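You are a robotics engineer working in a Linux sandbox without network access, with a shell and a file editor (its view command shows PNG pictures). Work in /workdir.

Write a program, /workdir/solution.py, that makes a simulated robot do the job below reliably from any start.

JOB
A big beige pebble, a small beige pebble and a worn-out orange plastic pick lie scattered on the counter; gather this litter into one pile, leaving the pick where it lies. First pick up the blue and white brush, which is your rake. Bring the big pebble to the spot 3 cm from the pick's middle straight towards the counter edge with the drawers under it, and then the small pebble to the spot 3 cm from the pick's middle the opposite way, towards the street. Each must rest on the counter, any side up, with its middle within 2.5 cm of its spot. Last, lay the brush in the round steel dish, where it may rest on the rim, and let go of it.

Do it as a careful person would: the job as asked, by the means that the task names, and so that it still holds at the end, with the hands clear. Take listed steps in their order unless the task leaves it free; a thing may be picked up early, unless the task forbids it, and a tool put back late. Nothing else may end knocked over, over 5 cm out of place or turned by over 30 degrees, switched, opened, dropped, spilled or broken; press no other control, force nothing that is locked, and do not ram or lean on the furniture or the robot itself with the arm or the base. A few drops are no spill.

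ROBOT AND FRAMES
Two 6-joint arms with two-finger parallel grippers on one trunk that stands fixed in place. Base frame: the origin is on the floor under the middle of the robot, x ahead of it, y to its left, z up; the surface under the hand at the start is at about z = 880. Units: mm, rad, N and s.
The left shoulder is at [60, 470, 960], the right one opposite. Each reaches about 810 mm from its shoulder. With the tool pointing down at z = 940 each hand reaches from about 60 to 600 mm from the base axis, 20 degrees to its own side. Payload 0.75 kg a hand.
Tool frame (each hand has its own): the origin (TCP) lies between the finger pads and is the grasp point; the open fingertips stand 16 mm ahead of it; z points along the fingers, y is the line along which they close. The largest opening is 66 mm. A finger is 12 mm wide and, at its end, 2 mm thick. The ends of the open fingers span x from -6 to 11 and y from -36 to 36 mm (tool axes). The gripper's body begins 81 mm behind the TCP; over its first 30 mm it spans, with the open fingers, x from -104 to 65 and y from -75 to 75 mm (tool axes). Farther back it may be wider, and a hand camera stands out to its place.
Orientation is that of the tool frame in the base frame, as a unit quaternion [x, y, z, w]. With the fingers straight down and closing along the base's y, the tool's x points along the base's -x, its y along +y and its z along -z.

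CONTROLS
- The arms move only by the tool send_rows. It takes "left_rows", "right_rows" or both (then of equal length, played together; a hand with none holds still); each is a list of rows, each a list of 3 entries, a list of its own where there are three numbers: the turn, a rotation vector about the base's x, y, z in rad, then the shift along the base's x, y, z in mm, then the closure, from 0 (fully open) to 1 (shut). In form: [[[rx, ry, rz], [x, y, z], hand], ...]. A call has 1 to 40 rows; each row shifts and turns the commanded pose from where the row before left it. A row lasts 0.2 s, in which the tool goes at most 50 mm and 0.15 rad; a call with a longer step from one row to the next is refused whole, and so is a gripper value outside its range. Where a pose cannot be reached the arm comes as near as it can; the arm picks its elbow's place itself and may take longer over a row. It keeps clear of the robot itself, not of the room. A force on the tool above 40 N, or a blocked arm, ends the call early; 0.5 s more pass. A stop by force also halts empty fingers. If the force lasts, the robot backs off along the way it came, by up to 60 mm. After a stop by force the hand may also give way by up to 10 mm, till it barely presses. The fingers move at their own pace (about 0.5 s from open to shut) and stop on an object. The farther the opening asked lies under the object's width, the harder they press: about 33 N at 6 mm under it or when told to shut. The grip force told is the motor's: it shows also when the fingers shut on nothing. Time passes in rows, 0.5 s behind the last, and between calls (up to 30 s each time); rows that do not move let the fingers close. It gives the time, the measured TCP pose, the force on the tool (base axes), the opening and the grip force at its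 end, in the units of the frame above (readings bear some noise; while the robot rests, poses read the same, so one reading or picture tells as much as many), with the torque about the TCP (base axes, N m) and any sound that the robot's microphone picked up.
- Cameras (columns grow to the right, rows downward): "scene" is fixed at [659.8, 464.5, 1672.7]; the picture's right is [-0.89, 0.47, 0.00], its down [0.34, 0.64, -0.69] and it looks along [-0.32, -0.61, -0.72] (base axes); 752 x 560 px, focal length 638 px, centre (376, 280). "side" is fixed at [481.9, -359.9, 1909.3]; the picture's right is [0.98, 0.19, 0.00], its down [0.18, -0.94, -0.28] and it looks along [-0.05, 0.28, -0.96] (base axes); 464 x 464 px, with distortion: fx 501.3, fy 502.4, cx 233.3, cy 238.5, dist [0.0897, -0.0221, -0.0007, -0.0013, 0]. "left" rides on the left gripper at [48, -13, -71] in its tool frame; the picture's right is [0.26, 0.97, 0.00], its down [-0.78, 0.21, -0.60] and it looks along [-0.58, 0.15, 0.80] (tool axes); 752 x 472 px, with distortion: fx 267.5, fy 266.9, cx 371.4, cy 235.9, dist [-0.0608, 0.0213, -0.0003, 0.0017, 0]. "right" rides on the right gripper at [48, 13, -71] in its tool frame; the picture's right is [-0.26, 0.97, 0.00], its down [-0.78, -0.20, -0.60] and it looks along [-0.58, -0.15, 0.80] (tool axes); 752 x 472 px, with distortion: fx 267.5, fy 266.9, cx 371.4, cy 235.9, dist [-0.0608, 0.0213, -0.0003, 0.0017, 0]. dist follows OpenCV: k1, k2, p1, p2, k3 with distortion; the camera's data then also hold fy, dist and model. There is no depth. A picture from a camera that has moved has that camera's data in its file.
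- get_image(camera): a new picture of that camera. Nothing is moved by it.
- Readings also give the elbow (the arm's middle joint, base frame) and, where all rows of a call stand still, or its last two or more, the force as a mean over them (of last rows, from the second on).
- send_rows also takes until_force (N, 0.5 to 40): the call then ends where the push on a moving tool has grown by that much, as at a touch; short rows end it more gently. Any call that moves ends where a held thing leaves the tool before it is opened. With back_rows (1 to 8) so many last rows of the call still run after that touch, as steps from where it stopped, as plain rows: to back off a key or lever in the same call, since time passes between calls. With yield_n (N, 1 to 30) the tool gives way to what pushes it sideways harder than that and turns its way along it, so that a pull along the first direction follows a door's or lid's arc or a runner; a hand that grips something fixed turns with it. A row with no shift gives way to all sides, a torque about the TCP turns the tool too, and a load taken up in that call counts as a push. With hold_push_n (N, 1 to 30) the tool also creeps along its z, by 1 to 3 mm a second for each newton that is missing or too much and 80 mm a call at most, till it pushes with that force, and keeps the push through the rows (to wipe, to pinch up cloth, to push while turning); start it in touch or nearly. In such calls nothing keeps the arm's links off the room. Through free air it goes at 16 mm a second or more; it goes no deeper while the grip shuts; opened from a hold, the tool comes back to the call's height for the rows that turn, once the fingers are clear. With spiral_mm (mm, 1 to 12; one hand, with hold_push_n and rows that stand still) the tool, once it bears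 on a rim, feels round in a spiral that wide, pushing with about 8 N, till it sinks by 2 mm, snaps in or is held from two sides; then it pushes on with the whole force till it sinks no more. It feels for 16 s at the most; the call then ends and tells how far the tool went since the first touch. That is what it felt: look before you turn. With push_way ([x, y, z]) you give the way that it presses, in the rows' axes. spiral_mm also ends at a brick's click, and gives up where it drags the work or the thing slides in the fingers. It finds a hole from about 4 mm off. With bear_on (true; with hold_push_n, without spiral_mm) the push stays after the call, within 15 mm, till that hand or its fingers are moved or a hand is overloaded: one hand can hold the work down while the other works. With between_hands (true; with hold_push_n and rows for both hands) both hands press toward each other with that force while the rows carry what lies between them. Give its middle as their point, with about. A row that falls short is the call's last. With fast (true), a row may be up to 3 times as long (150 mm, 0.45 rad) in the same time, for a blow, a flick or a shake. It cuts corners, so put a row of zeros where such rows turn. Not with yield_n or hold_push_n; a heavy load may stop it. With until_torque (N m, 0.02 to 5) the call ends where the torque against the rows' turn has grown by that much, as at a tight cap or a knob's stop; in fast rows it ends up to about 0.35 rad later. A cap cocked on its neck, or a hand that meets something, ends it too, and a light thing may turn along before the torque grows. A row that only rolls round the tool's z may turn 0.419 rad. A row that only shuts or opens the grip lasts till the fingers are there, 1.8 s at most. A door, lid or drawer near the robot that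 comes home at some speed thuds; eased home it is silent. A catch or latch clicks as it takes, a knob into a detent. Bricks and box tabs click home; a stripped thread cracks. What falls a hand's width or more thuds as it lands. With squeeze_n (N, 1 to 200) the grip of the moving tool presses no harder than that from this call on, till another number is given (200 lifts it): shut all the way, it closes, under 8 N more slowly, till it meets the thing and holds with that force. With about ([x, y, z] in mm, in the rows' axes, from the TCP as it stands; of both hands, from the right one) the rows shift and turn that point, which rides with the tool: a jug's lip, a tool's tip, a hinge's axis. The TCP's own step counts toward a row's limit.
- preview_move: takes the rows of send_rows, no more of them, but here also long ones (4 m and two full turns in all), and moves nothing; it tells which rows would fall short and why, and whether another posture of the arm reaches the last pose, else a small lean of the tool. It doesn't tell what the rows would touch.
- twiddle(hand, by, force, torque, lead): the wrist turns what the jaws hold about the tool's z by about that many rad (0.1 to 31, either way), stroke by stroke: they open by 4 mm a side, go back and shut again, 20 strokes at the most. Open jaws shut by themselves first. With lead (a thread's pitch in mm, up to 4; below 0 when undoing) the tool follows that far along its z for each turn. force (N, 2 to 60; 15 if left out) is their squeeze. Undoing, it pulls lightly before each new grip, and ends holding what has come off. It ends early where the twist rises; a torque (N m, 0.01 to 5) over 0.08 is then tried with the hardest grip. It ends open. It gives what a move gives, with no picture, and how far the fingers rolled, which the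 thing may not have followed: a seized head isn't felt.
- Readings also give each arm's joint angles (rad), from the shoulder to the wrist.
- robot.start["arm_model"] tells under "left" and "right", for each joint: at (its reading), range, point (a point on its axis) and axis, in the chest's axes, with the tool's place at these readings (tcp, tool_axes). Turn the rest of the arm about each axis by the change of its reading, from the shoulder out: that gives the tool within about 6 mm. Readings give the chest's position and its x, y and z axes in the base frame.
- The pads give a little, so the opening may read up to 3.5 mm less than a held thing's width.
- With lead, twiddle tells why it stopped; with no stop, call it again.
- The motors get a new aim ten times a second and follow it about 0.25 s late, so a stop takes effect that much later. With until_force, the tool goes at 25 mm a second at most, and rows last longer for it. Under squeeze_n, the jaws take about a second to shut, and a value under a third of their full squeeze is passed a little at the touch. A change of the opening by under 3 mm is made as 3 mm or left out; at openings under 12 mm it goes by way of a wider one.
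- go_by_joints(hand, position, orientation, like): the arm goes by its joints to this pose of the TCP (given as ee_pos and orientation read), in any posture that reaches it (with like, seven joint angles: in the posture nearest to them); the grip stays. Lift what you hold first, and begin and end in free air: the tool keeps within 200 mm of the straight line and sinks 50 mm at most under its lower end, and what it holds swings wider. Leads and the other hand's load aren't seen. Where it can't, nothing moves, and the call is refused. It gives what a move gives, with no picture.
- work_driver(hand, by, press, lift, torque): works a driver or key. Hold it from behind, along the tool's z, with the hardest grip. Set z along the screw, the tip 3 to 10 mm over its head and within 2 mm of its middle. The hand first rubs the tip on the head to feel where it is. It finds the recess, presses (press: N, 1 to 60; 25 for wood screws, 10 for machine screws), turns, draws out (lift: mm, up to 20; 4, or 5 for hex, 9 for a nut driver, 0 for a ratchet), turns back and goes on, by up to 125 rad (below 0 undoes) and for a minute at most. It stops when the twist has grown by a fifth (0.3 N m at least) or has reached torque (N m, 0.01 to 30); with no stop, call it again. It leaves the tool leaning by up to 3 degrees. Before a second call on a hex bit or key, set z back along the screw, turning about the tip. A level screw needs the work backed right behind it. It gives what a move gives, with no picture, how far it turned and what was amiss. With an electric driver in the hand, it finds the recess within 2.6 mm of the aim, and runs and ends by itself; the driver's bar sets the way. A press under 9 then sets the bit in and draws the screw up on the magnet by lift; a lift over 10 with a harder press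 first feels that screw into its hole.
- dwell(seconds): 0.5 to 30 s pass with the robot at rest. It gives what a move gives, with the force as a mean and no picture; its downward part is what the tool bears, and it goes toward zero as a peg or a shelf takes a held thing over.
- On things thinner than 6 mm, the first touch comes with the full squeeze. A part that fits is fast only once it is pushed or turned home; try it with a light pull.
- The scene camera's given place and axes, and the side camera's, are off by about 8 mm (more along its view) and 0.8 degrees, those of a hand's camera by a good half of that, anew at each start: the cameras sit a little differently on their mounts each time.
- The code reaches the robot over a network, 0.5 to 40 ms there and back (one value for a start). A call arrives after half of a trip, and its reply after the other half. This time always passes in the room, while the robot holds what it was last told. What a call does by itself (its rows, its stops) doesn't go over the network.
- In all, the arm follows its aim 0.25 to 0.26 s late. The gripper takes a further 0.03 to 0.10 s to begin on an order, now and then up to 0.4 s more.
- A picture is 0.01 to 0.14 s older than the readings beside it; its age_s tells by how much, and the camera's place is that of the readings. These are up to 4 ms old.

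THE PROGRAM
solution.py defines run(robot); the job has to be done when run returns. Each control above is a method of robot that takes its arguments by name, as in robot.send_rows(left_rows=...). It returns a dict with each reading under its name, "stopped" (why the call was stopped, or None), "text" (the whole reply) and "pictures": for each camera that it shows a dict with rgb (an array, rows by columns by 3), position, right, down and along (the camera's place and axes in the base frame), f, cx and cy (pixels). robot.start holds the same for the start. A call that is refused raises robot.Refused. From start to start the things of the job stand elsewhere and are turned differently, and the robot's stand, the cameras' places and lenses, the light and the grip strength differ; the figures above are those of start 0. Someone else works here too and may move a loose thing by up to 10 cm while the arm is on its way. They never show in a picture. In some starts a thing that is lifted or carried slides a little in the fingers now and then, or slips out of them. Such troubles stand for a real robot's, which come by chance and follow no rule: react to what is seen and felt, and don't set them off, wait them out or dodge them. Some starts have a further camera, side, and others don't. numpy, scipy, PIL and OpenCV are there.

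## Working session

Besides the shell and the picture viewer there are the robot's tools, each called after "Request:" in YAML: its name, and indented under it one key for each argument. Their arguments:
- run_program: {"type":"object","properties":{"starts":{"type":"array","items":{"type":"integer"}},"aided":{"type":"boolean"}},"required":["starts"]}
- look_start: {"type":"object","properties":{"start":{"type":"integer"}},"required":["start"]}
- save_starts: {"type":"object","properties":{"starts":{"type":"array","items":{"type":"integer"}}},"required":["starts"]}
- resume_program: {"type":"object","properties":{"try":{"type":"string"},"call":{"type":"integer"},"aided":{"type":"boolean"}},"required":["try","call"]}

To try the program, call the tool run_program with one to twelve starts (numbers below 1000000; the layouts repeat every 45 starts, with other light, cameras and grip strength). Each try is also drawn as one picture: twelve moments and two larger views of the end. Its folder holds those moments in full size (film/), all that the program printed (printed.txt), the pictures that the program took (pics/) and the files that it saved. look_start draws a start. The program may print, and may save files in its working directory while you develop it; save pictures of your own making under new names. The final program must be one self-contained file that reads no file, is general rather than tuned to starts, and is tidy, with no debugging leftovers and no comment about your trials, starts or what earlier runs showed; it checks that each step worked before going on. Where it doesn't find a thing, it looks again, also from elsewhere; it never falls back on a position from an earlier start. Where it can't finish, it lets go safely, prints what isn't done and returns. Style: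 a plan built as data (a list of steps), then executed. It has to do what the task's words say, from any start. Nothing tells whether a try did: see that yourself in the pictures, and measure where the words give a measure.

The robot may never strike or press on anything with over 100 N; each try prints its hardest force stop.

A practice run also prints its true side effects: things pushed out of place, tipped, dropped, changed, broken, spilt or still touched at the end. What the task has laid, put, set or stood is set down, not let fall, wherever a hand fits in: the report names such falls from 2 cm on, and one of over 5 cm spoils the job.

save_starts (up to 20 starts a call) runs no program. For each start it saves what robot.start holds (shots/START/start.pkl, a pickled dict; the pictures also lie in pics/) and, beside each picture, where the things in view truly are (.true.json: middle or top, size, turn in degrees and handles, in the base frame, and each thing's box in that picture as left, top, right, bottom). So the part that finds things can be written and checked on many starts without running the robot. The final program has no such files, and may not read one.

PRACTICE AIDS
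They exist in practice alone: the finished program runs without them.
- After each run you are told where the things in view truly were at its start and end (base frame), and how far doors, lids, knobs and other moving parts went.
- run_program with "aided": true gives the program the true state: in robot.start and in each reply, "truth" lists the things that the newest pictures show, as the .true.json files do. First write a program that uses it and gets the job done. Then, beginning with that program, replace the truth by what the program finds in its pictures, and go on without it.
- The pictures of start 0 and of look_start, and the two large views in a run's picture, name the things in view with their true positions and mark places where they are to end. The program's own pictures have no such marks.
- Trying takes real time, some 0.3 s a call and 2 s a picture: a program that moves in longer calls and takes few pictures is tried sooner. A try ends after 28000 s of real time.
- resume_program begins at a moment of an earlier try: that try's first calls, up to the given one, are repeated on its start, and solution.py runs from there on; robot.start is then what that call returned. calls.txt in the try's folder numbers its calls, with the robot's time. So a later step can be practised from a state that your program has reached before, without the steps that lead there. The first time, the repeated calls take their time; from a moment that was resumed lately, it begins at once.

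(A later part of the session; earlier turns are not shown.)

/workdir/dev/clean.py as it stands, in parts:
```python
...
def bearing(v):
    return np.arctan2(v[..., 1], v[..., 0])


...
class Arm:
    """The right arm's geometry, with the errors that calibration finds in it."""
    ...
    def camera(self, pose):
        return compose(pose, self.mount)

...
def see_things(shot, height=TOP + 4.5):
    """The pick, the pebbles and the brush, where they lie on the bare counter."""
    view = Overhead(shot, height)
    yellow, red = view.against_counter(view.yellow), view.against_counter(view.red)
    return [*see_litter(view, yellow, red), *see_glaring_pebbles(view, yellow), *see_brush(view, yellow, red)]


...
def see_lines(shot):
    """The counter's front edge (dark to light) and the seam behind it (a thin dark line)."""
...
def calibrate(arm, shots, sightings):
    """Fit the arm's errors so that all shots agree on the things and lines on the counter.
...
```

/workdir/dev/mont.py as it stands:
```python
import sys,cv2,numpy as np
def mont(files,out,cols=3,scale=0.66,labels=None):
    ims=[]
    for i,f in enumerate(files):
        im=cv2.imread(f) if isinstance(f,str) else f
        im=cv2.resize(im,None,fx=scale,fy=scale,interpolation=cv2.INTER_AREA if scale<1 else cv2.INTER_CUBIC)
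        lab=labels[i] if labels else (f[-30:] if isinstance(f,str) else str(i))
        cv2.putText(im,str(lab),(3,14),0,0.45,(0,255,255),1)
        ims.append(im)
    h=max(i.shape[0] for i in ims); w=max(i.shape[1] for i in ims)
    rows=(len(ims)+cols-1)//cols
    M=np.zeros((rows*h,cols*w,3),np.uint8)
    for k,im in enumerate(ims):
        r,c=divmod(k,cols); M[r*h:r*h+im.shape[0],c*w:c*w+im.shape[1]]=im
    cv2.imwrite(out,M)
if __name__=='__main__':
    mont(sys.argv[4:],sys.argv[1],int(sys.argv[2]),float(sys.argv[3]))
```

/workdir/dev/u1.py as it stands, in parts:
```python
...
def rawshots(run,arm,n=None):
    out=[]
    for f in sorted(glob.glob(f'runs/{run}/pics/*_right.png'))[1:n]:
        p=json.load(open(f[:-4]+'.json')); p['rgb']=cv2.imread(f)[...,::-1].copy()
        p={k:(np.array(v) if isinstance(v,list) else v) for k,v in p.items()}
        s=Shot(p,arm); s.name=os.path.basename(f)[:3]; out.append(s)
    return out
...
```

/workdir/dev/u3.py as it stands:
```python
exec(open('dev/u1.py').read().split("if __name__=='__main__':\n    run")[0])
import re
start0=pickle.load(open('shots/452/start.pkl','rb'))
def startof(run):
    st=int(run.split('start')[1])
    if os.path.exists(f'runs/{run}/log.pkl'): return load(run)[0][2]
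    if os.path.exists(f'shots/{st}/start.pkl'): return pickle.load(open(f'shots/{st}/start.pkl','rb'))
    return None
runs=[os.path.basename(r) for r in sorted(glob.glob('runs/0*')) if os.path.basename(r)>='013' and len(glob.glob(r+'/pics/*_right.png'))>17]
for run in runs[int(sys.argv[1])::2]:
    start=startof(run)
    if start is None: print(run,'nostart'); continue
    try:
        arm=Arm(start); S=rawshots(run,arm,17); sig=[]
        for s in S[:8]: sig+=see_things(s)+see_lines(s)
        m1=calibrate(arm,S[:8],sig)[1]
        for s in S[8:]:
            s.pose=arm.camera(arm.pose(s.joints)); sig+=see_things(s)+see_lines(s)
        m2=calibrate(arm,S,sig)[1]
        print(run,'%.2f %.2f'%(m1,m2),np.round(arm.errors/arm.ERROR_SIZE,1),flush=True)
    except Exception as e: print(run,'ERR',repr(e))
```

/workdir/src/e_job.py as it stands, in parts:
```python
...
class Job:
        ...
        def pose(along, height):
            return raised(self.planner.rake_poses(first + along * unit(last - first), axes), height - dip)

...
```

Request:
run_program:
  starts: [450,456,452,454]
  aided: true

```text
start 450: the program ran to its end; ended at 361 s after 216 calls; force stops 0; side effects: none; picture: runs/026_start450/film.png
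truly, at the start (base frame, mm): board brush middle [512.0, -318.0, 888.0], turned -107.0 degrees; pebble middle [321.0, 92.0, 885.0], turned -29.0 degrees; repair counter middle [686.0, 226.0, 441.0], turned -90.0 degrees; pebble middle [554.0, 8.0, 884.0], turned -164.0 degrees; steel parts dish middle [701.0, -174.0, 901.0], turned 170.0 degrees; orange opening pick middle [411.0, -139.0, 880.0], turned -90.0 degrees; tool drawer middle [467.0, 37.0, 761.0], slid to 0.0 (shut 0.0, open 340.0); lid middle [655.0, -28.0, 1090.0], turned 180.0 degrees; cleaning alcohol bottle middle [655.0, -28.0, 986.0], turned 180.0 degrees; yellowed printed case middle [624.0, 204.0, 885.0], turned -91.0 degrees; white usb cable middle [673.0, 100.0, 885.0]; heater temperature dial middle [596.0, -410.0, 917.0], turned to 0.0 degrees (shut -135.0, open 135.0)
truly, at the end (base frame, mm): board brush middle [663.0, -174.0, 923.0], turned 0.0 degrees; pebble middle [379.0, -141.0, 885.0], turned -74.0 degrees; repair counter middle [686.0, 226.0, 441.0], turned -90.0 degrees; pebble middle [453.0, -140.0, 884.0], turned -39.0 degrees; steel parts dish middle [701.0, -174.0, 901.0], turned 170.0 degrees; orange opening pick middle [411.0, -139.0, 880.0], turned -90.0 degrees; lid middle [655.0, -28.0, 1090.0], turned 180.0 degrees; heater temperature dial middle [596.0, -410.0, 917.0], turned to 0.0 degrees (shut -135.0, open 135.0); cleaning alcohol bottle middle [655.0, -28.0, 986.0], turned 180.0 degrees
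truly, parts that move: tool drawer slides from 0 (shut) to 340 (open) mm: 0 at the start, 0 to 0 on the way, 0 at the end; heater temperature dial turns from -135 (shut) to 135 (open) degrees: 0 at the start, 0 to 0 on the way, 0 at the end; screen cleaner trigger turns from 0 (shut) to 20 (open) degrees: -0 at the start, -0 to -0 on the way, -0 at the end; heater switch turns from -9 (shut) to 9 (open) degrees: -9 at the start, -9 to -9 on the way, -9 at the end; ticket drawer slides from 0 (shut) to 340 (open) mm: 0 at the start, 0 to 0 on the way, 0 at the end; battery drawer slides from 0 (shut) to 340 (open) mm: 0 at the start, 0 to 0 on the way, 0 at the end; hutch socket switch turns from -8 (shut) to 8 (open) degrees: -8 at the start, -8 to -8 on the way, -8 at the end
Both pebbles lie by the pick and the brush lies in the dish.

start 456: the program ran to its end; ended at 409 s after 245 calls; force stops 0; side effects: none; picture: runs/026_start456/film.png
truly, at the start (base frame, mm): board brush middle [298.0, -289.0, 888.0], turned 83.0 degrees; pebble middle [302.0, 240.0, 885.0], turned 69.0 degrees; repair counter middle [636.0, 226.0, 441.0], turned -90.0 degrees; pebble middle [430.0, 2.0, 884.0], turned -94.0 degrees; steel parts dish middle [581.0, -162.0, 901.0], turned -103.0 degrees; orange opening pick middle [401.0, -152.0, 880.0], turned -90.0 degrees; tool drawer middle [417.0, 37.0, 761.0], slid to 0.0 (shut 0.0, open 340.0); lid middle [605.0, -28.0, 1090.0], turned 180.0 degrees; cleaning alcohol bottle middle [605.0, -28.0, 986.0], turned 180.0 degrees; yellowed printed case middle [574.0, 204.0, 885.0], turned -91.0 degrees; white usb cable middle [623.0, 100.0, 885.0]; heater temperature dial middle [546.0, -410.0, 917.0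], turned to 0.0 degrees (shut -135.0, open 135.0); heater switch middle [550.0, -458.0, 918.0], turned to -9.0 degrees (shut -9.0, open 9.0); lid middle [700.0, -22.0, 1070.0], turned 180.0 degrees; contact cleaner can middle [700.0, -22.0, 977.0], turned 180.0 degrees; usb cable plug middle [681.0, 114.0, 884.0], turned -128.0 degrees
truly, at the end (base frame, mm): board brush middle [552.0, -152.0, 922.0], turned -15.0 degrees; pebble middle [371.0, -152.0, 885.0], turned -48.0 degrees; repair counter middle [636.0, 226.0, 441.0], turned -90.0 degrees; pebble middle [435.0, -153.0, 884.0], turned -106.0 degrees; steel parts dish middle [581.0, -162.0, 901.0], turned -103.0 degrees; orange opening pick middle [401.0, -152.0, 880.0], turned -90.0 degrees; lid middle [605.0, -28.0, 1090.0], turned 180.0 degrees; heater temperature dial middle [546.0, -410.0, 917.0], turned to 0.0 degrees (shut -135.0, open 135.0); cleaning alcohol bottle middle [605.0, -28.0, 986.0], turned 180.0 degrees; screen heater middle [625.0, -385.0, 926.0], turned -90.0 degrees; screen cleaner trigger middle [555.0, -539.0, 1060.0], turned to -0.0 degrees (shut 0.0, open 20.0); ticket drawer middle [415.0, -415.0, 752.0], slid to 0.0 (shut 0.0, open 340.0)
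truly, parts that move: tool drawer slides from 0 (shut) to 340 (open) mm: 0 at the start, 0 to 0 on the way, 0 at the end; heater temperature dial turns from -135 (shut) to 135 (open) degrees: 0 at the start, 0 to 0 on the way, 0 at the end; heater switch turns from -9 (shut) to 9 (open) degrees: -9 at the start, -9 to -9 on the way, -9 at the end; screen cleaner trigger turns from 0 (shut) to 20 (open) degrees: -0 at the start, -0 to -0 on the way, -0 at the end; ticket drawer slides from 0 (shut) to 340 (open) mm: 0 at the start, 0 to 0 on the way, 0 at the end; battery drawer slides from 0 (shut) to 340 (open) mm: 0 at the start, 0 to 0 on the way, 0 at the end; hutch socket switch turns from -8 (shut) to 8 (open) degrees: -8 at the start, -8 to -8 on the way, -8 at the end
Trying again: the brush has slipped out of the fingers.
Both pebbles lie by the pick and the brush lies in the dish.

start 452: the program ran to its end; ended at 253 s after 149 calls; force stops 0; side effects: none; picture: runs/026_start452/film.png
truly, at the start (base frame, mm): board brush middle [331.0, -377.0, 888.0], turned -20.0 degrees; pebble middle [288.0, 26.0, 885.0], turned -143.0 degrees; repair counter middle [636.0, 176.0, 441.0], turned -90.0 degrees; pebble middle [362.0, 94.0, 884.0], turned -98.0 degrees; steel parts dish middle [645.0, -222.0, 901.0], turned 104.0 degrees; orange opening pick middle [366.0, -40.0, 880.0], turned -90.0 degrees; lid middle [605.0, -78.0, 1090.0], turned 180.0 degrees; cleaning alcohol bottle middle [605.0, -78.0, 986.0], turned -180.0 degrees; heater temperature dial middle [546.0, -460.0, 917.0], turned to 0.0 degrees (shut -135.0, open 135.0); tool drawer middle [417.0, -13.0, 761.0], slid to 0.0 (shut 0.0, open 340.0); yellowed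 printed case middle [574.0, 154.0, 885.0], turned -91.0 degrees; screen heater middle [625.0, -435.0, 926.0], turned -90.0 degrees; heater switch middle [550.0, -508.0, 918.0], turned to -9.0 degrees (shut -9.0, open 9.0); lid middle [700.0, -72.0, 1070.0], turned 180.0 degrees; white usb cable middle [623.0, 50.0, 885.0]; ticket drawer middle [416.0, -465.0, 752.0], slid to 0.0 (shut 0.0, open 340.0)
truly, at the end (base frame, mm): board brush middle [606.0, -217.0, 923.0], turned -6.0 degrees; pebble middle [334.0, -44.0, 885.0], turned 176.0 degrees; repair counter middle [636.0, 176.0, 441.0], turned -90.0 degrees; pebble middle [400.0, -43.0, 884.0], turned -93.0 degrees; steel parts dish middle [645.0, -222.0, 901.0], turned 104.0 degrees; orange opening pick middle [366.0, -40.0, 880.0], turned -90.0 degrees; lid middle [605.0, -78.0, 1090.0], turned 180.0 degrees; cleaning alcohol bottle middle [605.0, -78.0, 986.0], turned -180.0 degrees; heater temperature dial middle [546.0, -460.0, 917.0], turned to 0.0 degrees (shut -135.0, open 135.0); tool drawer middle [417.0, -13.0, 761.0], slid to 0.0 (shut 0.0, open 340.0); screen heater middle [625.0, -435.0, 926.0], turned -90.0 degrees; heater switch middle [550.0, -508.0, 918.0], turned to -9.0 degrees (shut -9.0, open 9.0); lid middle [700.0, -72.0, 1070.0], turned 180.0 degrees; ticket drawer middle [416.0, -465.0, 752.0], slid to 0.0 (shut 0.0, open 340.0); contact cleaner can middle [700.0, -72.0, 977.0], turned 180.0 degrees; white usb cable middle [623.0, 50.0, 885.0]
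truly, parts that move: heater temperature dial turns from -135 (shut) to 135 (open) degrees: 0 at the start, 0 to 0 on the way, 0 at the end; tool drawer slides from 0 (shut) to 340 (open) mm: 0 at the start, 0 to 0 on the way, 0 at the end; heater switch turns from -9 (shut) to 9 (open) degrees: -9 at the start, -9 to -9 on the way, -9 at the end; ticket drawer slides from 0 (shut) to 340 (open) mm: 0 at the start, 0 to 0 on the way, 0 at the end; hutch socket switch turns from -8 (shut) to 8 (open) degrees: -8 at the start, -8 to -8 on the way, -8 at the end; screen cleaner trigger turns from 0 (shut) to 20 (open) degrees: -0 at the start, -0 to -0 on the way, -0 at the end; battery drawer slides from 0 (shut) to 340 (open) mm: 0 at the start, 0 to 0 on the way, 0 at the end
Both pebbles lie by the pick and the brush lies in the dish.

start 454: the program ran to its end; ended at 441 s after 275 calls; force stops 0; side effects: none; picture: runs/026_start454/film.png
truly, at the start (base frame, mm): board brush middle [299.0, -268.0, 888.0], turned -130.0 degrees; pebble middle [425.0, 137.0, 885.0], turned -11.0 degrees; repair counter middle [636.0, 176.0, 441.0], turned -90.0 degrees; pebble middle [377.0, 124.0, 884.0], turned 100.0 degrees; steel parts dish middle [664.0, -200.0, 901.0], turned 91.0 degrees; orange opening pick middle [422.0, -154.0, 880.0], turned -90.0 degrees; lid middle [605.0, -78.0, 1090.0], turned 180.0 degrees; cleaning alcohol bottle middle [605.0, -78.0, 986.0], turned -180.0 degrees; yellowed printed case middle [574.0, 154.0, 885.0], turned -91.0 degrees; heater temperature dial middle [546.0, -460.0, 917.0], turned to 0.0 degrees (shut -135.0, open 135.0); tool drawer middle [417.0, -13.0, 761.0], slid to 0.0 (shut 0.0,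 open 340.0); screen heater middle [625.0, -435.0, 926.0], turned -90.0 degrees; heater switch middle [550.0, -508.0, 918.0], turned to -9.0 degrees (shut -9.0, open 9.0); white usb cable middle [623.0, 50.0, 885.0]; lid middle [700.0, -72.0, 1070.0], turned 180.0 degrees; contact cleaner can middle [700.0, -72.0, 977.0], turned 180.0 degrees
truly, at the end (base frame, mm): board brush middle [630.0, -200.0, 922.0], turned 0.0 degrees; pebble middle [390.0, -151.0, 885.0], turned 13.0 degrees; repair counter middle [636.0, 176.0, 441.0], turned -90.0 degrees; pebble middle [463.0, -158.0, 884.0], turned 150.0 degrees; steel parts dish middle [664.0, -200.0, 901.0], turned 91.0 degrees; orange opening pick middle [422.0, -154.0, 880.0], turned -90.0 degrees; lid middle [605.0, -78.0, 1090.0], turned 180.0 degrees; cleaning alcohol bottle middle [605.0, -78.0, 986.0], turned -180.0 degrees; heater temperature dial middle [546.0, -460.0, 917.0], turned to 0.0 degrees (shut -135.0, open 135.0); screen heater middle [625.0, -435.0, 926.0], turned -90.0 degrees; heater switch middle [550.0, -508.0, 918.0], turned to -9.0 degrees (shut -9.0, open 9.0); lid middle [700.0, -72.0, 1070.0], turned 180.0 degrees; contact cleaner can middle [700.0, -72.0, 977.0], turned 180.0 degrees; ticket drawer middle [416.0, -465.0, 752.0], slid to 0.0 (shut 0.0, open 340.0); tool drawer middle [417.0, -13.0, 761.0], slid to 0.0 (shut 0.0, open 340.0); hutch socket switch middle [760.0, -257.0, 985.0], turned to -8.0 degrees (shut -8.0, open 8.0)
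truly, parts that move: heater temperature dial turns from -135 (shut) to 135 (open) degrees: 0 at the start, 0 to 0 on the way, 0 at the end; tool drawer slides from 0 (shut) to 340 (open) mm: 0 at the start, 0 to 0 on the way, 0 at the end; heater switch turns from -9 (shut) to 9 (open) degrees: -9 at the start, -9 to -9 on the way, -9 at the end; ticket drawer slides from 0 (shut) to 340 (open) mm: 0 at the start, 0 to 0 on the way, 0 at the end; hutch socket switch turns from -8 (shut) to 8 (open) degrees: -8 at the start, -8 to -8 on the way, -8 at the end; screen cleaner trigger turns from 0 (shut) to 20 (open) degrees: -0 at the start, -0 to -0 on the way, -0 at the end; battery drawer slides from 0 (shut) to 340 (open) mm: 0 at the start, 0 to 0 on the way, 0 at the end
Both pebbles lie by the pick and the brush lies in the dish.
```

```bash
cd /workdir; python3 dev/log.py 026_start450 0 130 2 | cut -c1-200 | sed -n 18,75p; sed -n 40,125p runs/023_start450/calls.txt | cut -c1-100 | paste - - - ; ls runs/023_start450/pics | grep right.png | tr '\n' ' '
```

```text
 26  41s rows 14 close 0.00 w 66.0 F [-11.7, -5.8, 0.0] None 
 28  41s look z962 w66.0  br 522,-269,888 y-107 t0 foot0 
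 29  43s rows 8 close 0.00 w 66.0 F [9.8, 10.4, -2.8] None 
 31  43s look z959 w66.0  br 530,-232,888 y-106 t0 foot0 
 32  46s rows 9 close 0.00 w 66.0 F [-15.7, -21.0, -3.2] None 
 34  46s look z957 w66.0  br 530,-232,888 y-106 t0 foot0 
 35  49s rows 13 close 0.00 w 66.0 F [-8.2, -21.6, -4.5] None 
 37  49s look z960 w66.0  br 530,-232,888 y-106 t0 foot0 
 38  57s rows 35 close 0.00 w 66.0 F [8.9, 23.9, 4.1] None 
 40  57s look z1001 w66.0  br 530,-232,888 y-106 t0 foot0 
 41  62s rows 19 close 0.00 w 66.0 F [16.5, 14.2, 0.9] None 
 43  62s look z966 w66.0  br 530,-232,888 y-106 t0 foot0 
 44  69s rows 31 close 0.00 w 66.0 F [1.8, 2.0, 6.3] None 
 46  69s look z952 w66.0  br 530,-232,888 y-106 t0 foot0 
 47  78s rows 40 close 0.00 w 66.0 F [14.0, 5.1, -0.2] None 
 48  81s rows 12 close 0.00 w 66.0 F [15.2, 3.6, -0.1] None 
 50  81s look z957 w66.0  br 530,-232,888 y-106 t0 foot0 
 51  87s rows 25 close 0.00 w 66.0 F [-16.9, -5.8, -4.6] None 
 53  87s look z1060 w66.0  br 530,-232,888 y-106 t0 foot0 
 54  90s rows 11 close 0.00 w 66.0 F [-16.3, -15.0, -10.4] None 
 56  90s look z1078 w66.0  br 530,-232,888 y-106 t0 foot0 
 57  92s rows 3 close 0.00 w 45.9 F [-6.8, -7.4, -3.5] None 
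 58  94s rows 8 close 0.30 w 45.9 F [1.7, 0.8, 3.3] None 
 60  94s look z972 w45.9  br 530,-232,888 y-106 t0 foot0 
 61 100s rows 24 close 0.30 w 45.9 F [7.1, 3.0, -3.1] None 
 63 100s look z1078 w45.9  br 530,-232,888 y-106 t0 foot0 
 64 104s rows 16 close 0.30 w 45.9 F [-17.4, -9.8, -3.0] None 
 66 104s look z964 w45.9  br 530,-232,888 y-106 t0 foot0 
 67 113s rows 40 close 0.30 w 45.9 F [-1.5, 0.2, -8.8] None 
 68 116s rows 14 close 0.30 w 45.9 F [7.3, 3.5, -4.1] None 
 70 116s look z1088 w45.9  br 530,-232,888 y-106 t0 foot0 
 71 116s find big 327,90 small 560,3 pick 421,-140 brush 547,-200 dish 707,-180 
 72 119s rows 10 close 0.30 w 45.9 F [-24.0, -12.5, -5.3] None 
 74 119s look z953 w45.9  br 530,-232,888 y-106 t0 foot0 
 75 121s rows 4 close 0.50 w 33.0 F [3.9, 1.6, 6.6] None 
 76 121s go z912.9 err [ 0.3  1.6 -1.3] br 530,-232,888 y-106 t0 foot0 
 77 122s rows 3 close 0.50 w 33.0 F [7.2, 4.1, 4.3] None 
 78 122s go z900.9 err [-1.8  0.7 -1.9] br 530,-232,888 y-106 t0 foot0 
 79 123s rows 3 close 0.50 w 33.0 F [4.4, 2.8, 6.5] None 
 80 123s go z893.7 err [ 0.1 -1.   2.9] br 530,-232,888 y-106 t0 foot0 
 81 124s rows 3 close 0.50 w 13.8 F [2.9, 1.8, 3.8] None 
 83 126s rows 5 close 1.00 w 13.8 F [-5.2, -2.2, -7.7] None 
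 84 126s go z929.9 err [2.4 1.2 9.5] br 532,-230,932 y-107 t3 foot41 
 85 128s rows 8 close 1.00 w 13.8 F [18.3, 9.6, 0.9] None 
 87 128s look z948 w13.8 grip -1.6 43.0 br 454,-288,937 y-86 t6 foot42 
 88 129s rows 4 close 1.00 w 13.8 F [2.9, 0.8, 5.4] None 
 89 129s go z914.8 err [ 0.4 -0.4 -0.3] br 456,-289,906 y-86 t6 foot16 
 91 129s look z915 w13.8 grip -1.8 43.0 br 456,-289,906 y-86 t6 foot16 
 92 131s rows 4 close 1.00 w 13.8 F [2.2, 1.3, 6.1] None 
 93 131s go z903.8 err [-1.2  0.6 -0.1] br 455,-288,895 y-85 t6 foot5 
 94 132s rows 3 close 1.00 w 13.8 F [-1.1, -1.3, 4.3] None 
 95 132s go z898.8 err [ 1.2 -1.6 -0.6] br 456,-290,890 y-86 t6 foot0 
 96 133s rows 3 close 1.00 w 18.6 F [-3.1, -1.0, 2.2] None 
 97 134s rows 3 close 0.72 w 32.7 F [0.3, 1.3, 3.8] None 
 98 136s rows 7 close 0.50 w 32.7 F [0.0, -0.7, -8.5] None 
 99 136s laid br 457,-290,888 y-86 t0 foot0 
100 138s rows 3 close 0.50 w 46.8 F [7.7, 3.2, -4.1] None 
101 139s rows 3 close 0.30 w 46.8 F [16.3, 8.7, 1.7] None 
40 80.4 s get_image	41 84.0 s send_rows	42 84.0 s get_image
43 85.6 s send_rows	44 86.9 s send_rows	45 88.2 s send_rows
46 89.6 s send_rows	47 90.9 s send_rows	48 92.6 s send_rows
49 93.8 s send_rows	50 95.8 s send_rows	51 95.8 s get_image
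52 101.3 s send_rows	53 101.3 s get_image	54 105.7 s send_rows
55 105.7 s get_image	56 114.2 s send_rows	57 114.2 s get_image
58 115.9 s send_rows	59 117.0 s send_rows	60 118.3 s send_rows
61 119.7 s send_rows	62 121.0 s send_rows	63 122.7 s send_rows
64 123.8 s send_rows	65 127.4 s send_rows	66 127.4 s get_image
67 130.5 s send_rows	68 130.5 s get_image	69 132.3 s send_rows
70 133.4 s send_rows	71 134.5 s send_rows	72 135.9 s send_rows
73 137.2 s send_rows	74 138.7 s send_rows	75 139.8 s send_rows
76 143.8 s send_rows	77 143.8 s get_image	78 146.7 s send_rows
79 146.7 s get_image	80 148.3 s send_rows	81 149.6 s send_rows
82 150.8 s send_rows	83 152.1 s send_rows	84 152.1 s get_image
85 153.6 s send_rows	86 156.8 s send_rows	87 156.8 s get_image
88 158.2 s send_rows	89 158.2 s get_image	90 159.5 s send_rows
91 160.6 s send_rows	92 161.9 s send_rows	93 163.3 s send_rows
94 165.2 s send_rows	95 166.5 s send_rows	96 167.7 s send_rows
97 167.7 s get_image	98 169.6 s send_rows	99 169.6 s get_image
100 171.2 s send_rows	101 172.3 s send_rows	102 173.6 s send_rows
103 174.9 s send_rows	104 175.0 s get_image	105 176.6 s send_rows
106 182.0 s send_rows	107 182.0 s get_image	108 188.5 s send_rows
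109 188.5 s get_image	110 189.9 s send_rows	111 191.0 s send_rows
112 192.1 s send_rows	113 193.6 s send_rows	114 194.9 s send_rows
115 196.5 s send_rows	116 197.6 s send_rows	117 198.9 s send_rows
118 201.1 s send_rows	119 201.1 s get_image	120 206.3 s send_rows
121 206.3 s get_image	122 207.4 s send_rows	123 208.6 s send_rows
124 209.7 s send_rows	125 211.2 s send_rows	
000_right.png 004_right.png 007_right.png 010_right.png 013_right.png 015_right.png 018_right.png 020_right.png 023_right.png 025_right.png 028_right.png 030_right.png 033_right.png 036_right.png 038_right.png 041_right.png 043_right.png 045_right.png 048_right.png 051_right.png 054_right.png 065_right.png 068_right.png 070_right.png 073_right.png 084_right.png 086_right.png 097_right.png 099_right.png 105_right.png 108_right.png 110_right.png 119_right.png 122_right.png 127_right.png 131_right.png 133_right.png 144_right.png 147_right.png 158_right.png 160_right.png 162_right.png 174_right.png 177_right.png 179_right.png 191_right.png 193_right.png 203_right.png 205_right.png 207_right.png 217_right.png 220_right.png 230_right.png 233_right.png 243_right.png 245_right.png 254_right.png 256_right.png 261_right.png 265_right.png 267_right.png 269_right.png 279_right.png 281_right.png 283_right.png 285_right.png 287_right.png 294_right.png 297_right.png 299_right.png 301_right.png 
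```

```bash
cd /workdir; cat > dev/u7.py <<'E'
exec(open('dev/u3.py').read().split("runs=[")[0])
run=sys.argv[1]; a,b=int(sys.argv[2]),int(sys.argv[3])
start=startof(run); arm=Arm(start); S=rawshots(run,arm,b+1); sig=[]
for s in S[:8]: sig+=see_things(s)+see_lines(s)
calibrate(arm,S[:8],sig)
for s in S[8:16]:
    s.pose=arm.camera(arm.pose(s.joints)); sig+=see_things(s)+see_lines(s)
print(calibrate(arm,S[:16],sig))
for s in S[a:b]:
    s.pose=arm.camera(arm.pose(s.joints)); p,ax=arm.pose(s.joints)
    print(s.name,np.round(p),'head %.0f lean %.0f roll %.0f'%tuple(np.degrees([bearing(-ax[:2,0]),np.arctan2(-ax[2,0],-ax[2,2]),np.arcsin(ax[2,1])])),' | '.join('%s%s %s'%(x.kind,'' if x.whole else '?',np.round(x.xy))+(' h%.0f'%np.degrees(x.heading) if x.kind=='brush' else '') for x in see_things(s)))
mont([s.rgb[...,::-1] for s in S[a:b]],'view/a.png',4,0.5,[s.name for s in S[a:b]])
E
python3 dev/u7.py 023_start450 16 32; head -50 runs/023_start450/calls.txt | tail -14; head -5 runs/023_start450/calls.txt
```

```text
((np.float64(292.8950326504118), np.float64(0.00766538652480892)), np.float64(0.6782254927139827))
045 [ 557. -269. 1061.] head 20 lean 29 roll 15 pebble [563.   3.]
048 [ 528. -163. 1077.] head -36 lean 28 roll 14 brush [ 530. -288.] h252 | brush? [ 657. -659.] h281 | brush? [ 685. -372.] h286
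051 [ 525. -307.  970.] head -43 lean -6 roll -0 brush [ 531. -287.] h252
054 [ 532. -266.  953.] head -106 lean 34 roll 8 brush [ 531. -288.] h252
065 [ 517. -273.  963.] head -114 lean 7 roll -1 
068 [ 483. -252. 1088.] head 28 lean 5 roll 1 pick [ 422. -142.] | pebble? [700. 162.] | brush [ 599. -253.] h244
070 [ 535. -283. 1003.] head 128 lean -6 roll -14 pick [ 422. -143.] | pebble? [330.  90.] | pebble? [695. 237.] | brush [ 600. -254.] h244 | brush? [773. 311.] h122
073 [ 605. -233.  957.] head -111 lean 5 roll 17 brush [ 599. -254.] h244 | brush? [ 597. -638.] h265
084 [ 540. -230. 1008.] head -88 lean 5 roll 14 brush [ 610. -258.] h250
086 [ 614. -241.  960.] head -104 lean 5 roll 17 brush? [ 599. -638.] h87 | brush? [ 610. -259.] h250 | brush? [ 632. -295.] h13
097 [ 535. -252. 1080.] head -85 lean -6 roll 15 pick [ 423. -142.] | brush [ 614. -259.] h250
099 [ 617. -240.  960.] head -105 lean 6 roll 17 brush? [ 614. -260.] h250
105 [ 616. -239.  899.] head -105 lean 5 roll 17 brush? [ 614. -263.] h252
108 [ 463. -240.  963.] head -85 lean 5 roll 1 brush? [ 757. -507.] h94
110 [ 461. -237.  918.] head -86 lean 5 roll 0 brush? [ 462. -277.] h274 | brush? [ 642. -302.] h320
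119 [ 437. -252.  967.] head -86 lean 6 roll -0 brush [ 460. -258.] h274
37 76.0 s get_image
38 78.0 s send_rows
39 80.4 s send_rows
40 80.4 s get_image
41 84.0 s send_rows
42 84.0 s get_image
43 85.6 s send_rows
44 86.9 s send_rows
45 88.2 s send_rows
46 89.6 s send_rows
47 90.9 s send_rows
48 92.6 s send_rows
49 93.8 s send_rows
50 95.8 s send_rows
1 3.0 s send_rows
2 5.3 s send_rows
3 5.3 s get_image
4 11.2 s send_rows
5 11.2 s get_image
```

View /workdir/view/a.png

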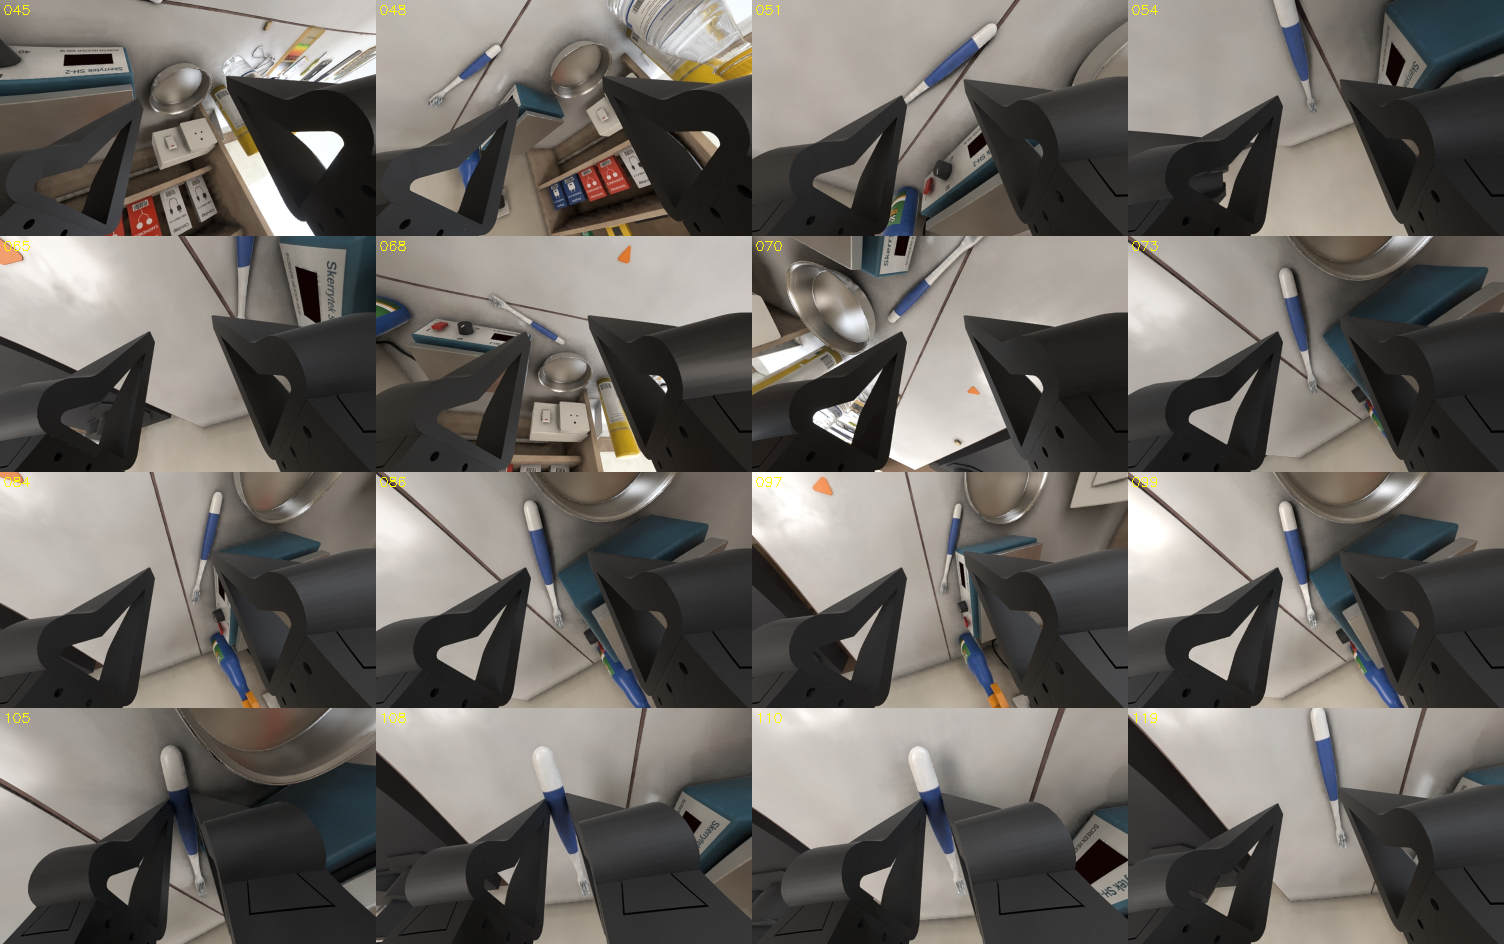

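```bash
cd /workdir; python3 dev/u7.py 023_start456 16 28; python3 dev/log.py 026_start456 0 1000 0 | cut -c1-200;  python3 dev/log.py 026_start454 0 1000 0 | cut -c1-200
```

```text
((np.float64(221.90493764836438), np.float64(-0.0168835745366567)), np.float64(0.2523093225711503))
047 [ 483. -246. 1065.] head 113 lean -6 roll -14 pick? [ 395. -144.] | pebble? [287. 249.] | pebble [419.  11.] | pebble? [619. 252.] | brush? [ 584. -285.] h266
050 [ 487. -172. 1075.] head -45 lean 6 roll 15 
053 [ 301. -324.  972.] head -30 lean -6 roll -14 brush [ 288. -318.] h85
056 [ 286. -334.  958.] head 85 lean 27 roll 0 brush [ 288. -317.] h84
067 [ 287. -323.  974.] head 116 lean 6 roll -14 brush [ 337. -331.] h85
070 [ 346. -353.  973.] head -70 lean -6 roll 15 brush [ 337. -331.] h85
072 [ 334. -348.  956.] head 85 lean 27 roll -0 brush [ 337. -331.] h86
078 [ 337. -347.  898.] head 85 lean 27 roll -0 brush? [ 336. -318.] h265
082 [ 302.   88. 1029.] head 57 lean 28 roll 0 pebble [286. 248.] | pebble [418.  12.]
084 [227. 131. 933.] head 74 lean 23 roll -0 pebble [287. 249.] | brush? [255. 214.] h251
094 [ 295.   69. 1024.] head 43 lean 28 roll 0 pebble [322. 236.] | pebble [419.  11.]
097 [235. 139. 938.] head 60 lean 24 roll -0 
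 63 101s find big 287,248 small 418,11 pick 394,-143 brush 265,-383 dish 571,-151    TRUE big 302,240 small 430,2 pick 401,-152
 80 117s find big 286,248 small 418,11 pick 394,-143 brush 265,-383 dish 571,-151 
 81 117s STROKE big [286.6 248.9]->[321.2 228.9] h74 r0 s5 
103 131s find big 321,234 small 418,11 pick 394,-143 brush 265,-383 dish 571,-151    TRUE big 336,226 small 430,2 pick 401,-152
104 131s STROKE big [321.1 235. ]->[355.8 215. ] h60 r0 s5 
126 146s find big 356,214 small 418,11 pick 394,-143 brush 265,-383 dish 571,-151    TRUE big 370,205 small 430,2 pick 401,-152
127 146s STROKE big [356.1 214.9]->[436.8 156.2] h54 r0 s5 
156 169s find big 436,157 small 418,11 pick 394,-143 brush 265,-383 dish 571,-151    TRUE big 449,147 small 430,2 pick 401,-152
157 169s STROKE big [436.6 157.4]->[356.6 106. ] h105 r-23 s7 
186 194s find big 349,123 small 418,11 pick 394,-143 brush 265,-383 dish 571,-151    TRUE big 363,114 small 430,2 pick 401,-152
187 194s STROKE big [349.9 123.5]->[352.6  45.9] h16 r0 s5 
211 210s find big 362,50 small 418,11 pick 394,-143 brush 265,-383 dish 571,-151    TRUE big 374,42 small 430,2 pick 401,-152
212 210s STROKE big [362.6  50.6]->[384.1 -57.4] h11 r0 s5 
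241 233s find big 385,-56 small 418,11 pick 394,-142 brush 265,-383 dish 571,-151    TRUE big 395,-65 small 430,2 pick 401,-152
242 233s STROKE big [385.4 -56.3]->[ 337.4 -154.6] h-26 r0 s5 
271 257s find big 335,-151 small 418,11 pick 394,-142 brush 265,-383 dish 571,-151    TRUE big 343,-159 small 430,2 pick 401,-152
272 257s STROKE big [ 335.2 -151.5]->[ 359.3 -142.8] h110 r0 s5 
305 280s laid br 350,-231,888 y119 t0 foot0    TRUE big 371,-152 small 430,2 pick 401,-152
310 284s find big 362,-142 small 418,11 pick 394,-142 brush 360,-253 dish 571,-151 
324 297s rows 8 close 1.00 w 0.0 F [-6.5, -3.3, -2.1] stopped in row 6 (right hand): the held thing left the tool; the commanded pose is now the measured one 
336 312s find big 361,-143 small 418,10 pick 394,-143 brush 388,-204 dish 571,-151 
354 331s find big 361,-143 small 418,11 pick 394,-143 brush 388,-204 dish 571,-151 
358 333s find big 361,-144 small 418,10 pick 395,-143 brush 388,-204 dish 571,-151 
359 333s STROKE small [418.7  10.9]->[439.5 -93.6] h11 r0 s5 
388 358s find big 361,-143 small 442,-93 pick 394,-142 brush 388,-204 dish 571,-151    TRUE big 371,-152 small 453,-104 pick 401,-152
389 358s STROKE small [442.9 -93.5]->[ 429.4 -142.2] h-15 r0 s12 
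411 374s find big 362,-143 small 426,-143 pick 394,-142 brush 388,-204 dish 571,-151    TRUE big 371,-152 small 435,-153 pick 401,-152
415 375s find big 362,-143 small 426,-142 pick 393,-141 brush 388,-204 dish 571,-151 
419 379s find_dish big 362,-143 small 426,-142 pick 393,-141 brush 388,-204 dish 576,-150 
436 393s laid br 552,-152,922 y-15 t14 foot12 
443 401s find_dish big 362,-143 small 426,-142 pick 393,-141 brush 511,-133 dish 569,-152 
450 405s find big 361,-143 small 426,-143 pick 394,-142 brush 511,-133 dish 569,-152 
 63  85s find big 425,136 small 376,122 pick 421,-157 brush 321,-242 dish 662,-208    TRUE big 425,137 small 377,124 pick 422,-154
 81 107s find big 425,139 small 375,125 pick 423,-155 brush 321,-242 dish 662,-208 
 82 107s STROKE big [425.2 139.3]->[445.2 104.7] h18 r11 s12 
115 130s laid br 392,42,888 y0 t0 foot0    TRUE big 439,105 small 377,124 pick 422,-154
120 135s find big 445,104 small 375,125 pick 420,-157 brush 355,40 dish 662,-208 
137 147s find big 436,102 small 374,122 pick 420,-157 brush 355,40 dish 662,-208 
138 147s STROKE big [436.9 102.7]->[469.3  12.8] h34 r0 s5 
170 179s find big 485,43 small 375,122 pick 424,-157 brush 355,40 dish 662,-208    TRUE big 484,46 small 377,124 pick 422,-154
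171 179s STROKE big [485.   43.2]->[374.5  32.4] h81 r0 s5 
208 208s laid br 319,-27,888 y103 t0 foot0    TRUE big 404,59 small 377,124 pick 422,-154
216 218s find big 405,60 small 377,124 pick 424,-157 brush 328,-64 dish 662,-208 
233 231s find big 404,61 small 378,125 pick 424,-157 brush 328,-64 dish 662,-208 
234 231s STROKE big [404.9  61.1]->[399.3 -17.4] h-3 r11 s4 
261 254s find big 395,-19 small 376,120 pick 424,-156 brush 328,-64 dish 662,-208    TRUE big 395,-17 small 377,124 pick 422,-154
262 254s STROKE big [395.6 -19.3]->[ 378.6 -107.7] h-11 r0 s5 
286 274s find big 378,-107 small 376,124 pick 423,-153 brush 328,-64 dish 662,-208    TRUE big 378,-107 small 377,124 pick 422,-154
287 274s STROKE big [ 378.8 -107.6]->[ 388.8 -153.3] h12 r0 s5 
309 287s find big 389,-152 small 376,124 pick 423,-155 brush 328,-64 dish 662,-208    TRUE big 390,-151 small 377,124 pick 422,-154
313 290s find big 389,-152 small 376,122 pick 423,-155 brush 328,-64 dish 662,-208 
314 290s STROKE small [376. 122.]->[404.3  26.3] h16 r0 s5 
351 315s laid br 335,-39,888 y0 t0 foot0    TRUE big 390,-151 small 408,26 pick 422,-154
356 319s find big 389,-154 small 408,25 pick 423,-156 brush 297,-39 dish 662,-208 
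373 331s find big 394,-159 small 411,24 pick 428,-160 brush 297,-39 dish 662,-208 
374 331s STROKE small [411.8  24.5]->[462.2 -20.6] h48 r0 s5 
401 351s find big 389,-152 small 463,-23 pick 423,-156 brush 297,-39 dish 662,-208    TRUE big 390,-151 small 463,-24 pick 422,-154
402 351s STROKE small [463.2 -23.1]->[ 485.3 -114.3] h14 r0 s5 
429 374s find big 389,-152 small 480,-119 pick 423,-156 brush 297,-39 dish 662,-208    TRUE big 390,-151 small 482,-116 pick 422,-154
430 374s STROKE small [ 480.8 -119.3]->[ 458.2 -156.7] h-31 r0 s5 
455 400s find big 389,-151 small 462,-162 pick 425,-155 brush 297,-39 dish 662,-208    TRUE big 390,-151 small 463,-158 pick 422,-154
462 406s find big 389,-151 small 462,-161 pick 425,-154 brush 297,-39 dish 662,-208 
469 414s find_dish big 389,-151 small 462,-161 pick 425,-154 brush 297,-39 dish 669,-202 
486 425s laid br 630,-200,922 y0 t14 foot12 
493 432s find_dish big 389,-151 small 462,-161 pick 425,-154 brush 598,-201 dish 666,-203 
500 436s find big 385,-152 small 459,-160 pick 420,-156 brush 598,-201 dish 666,-203 
```

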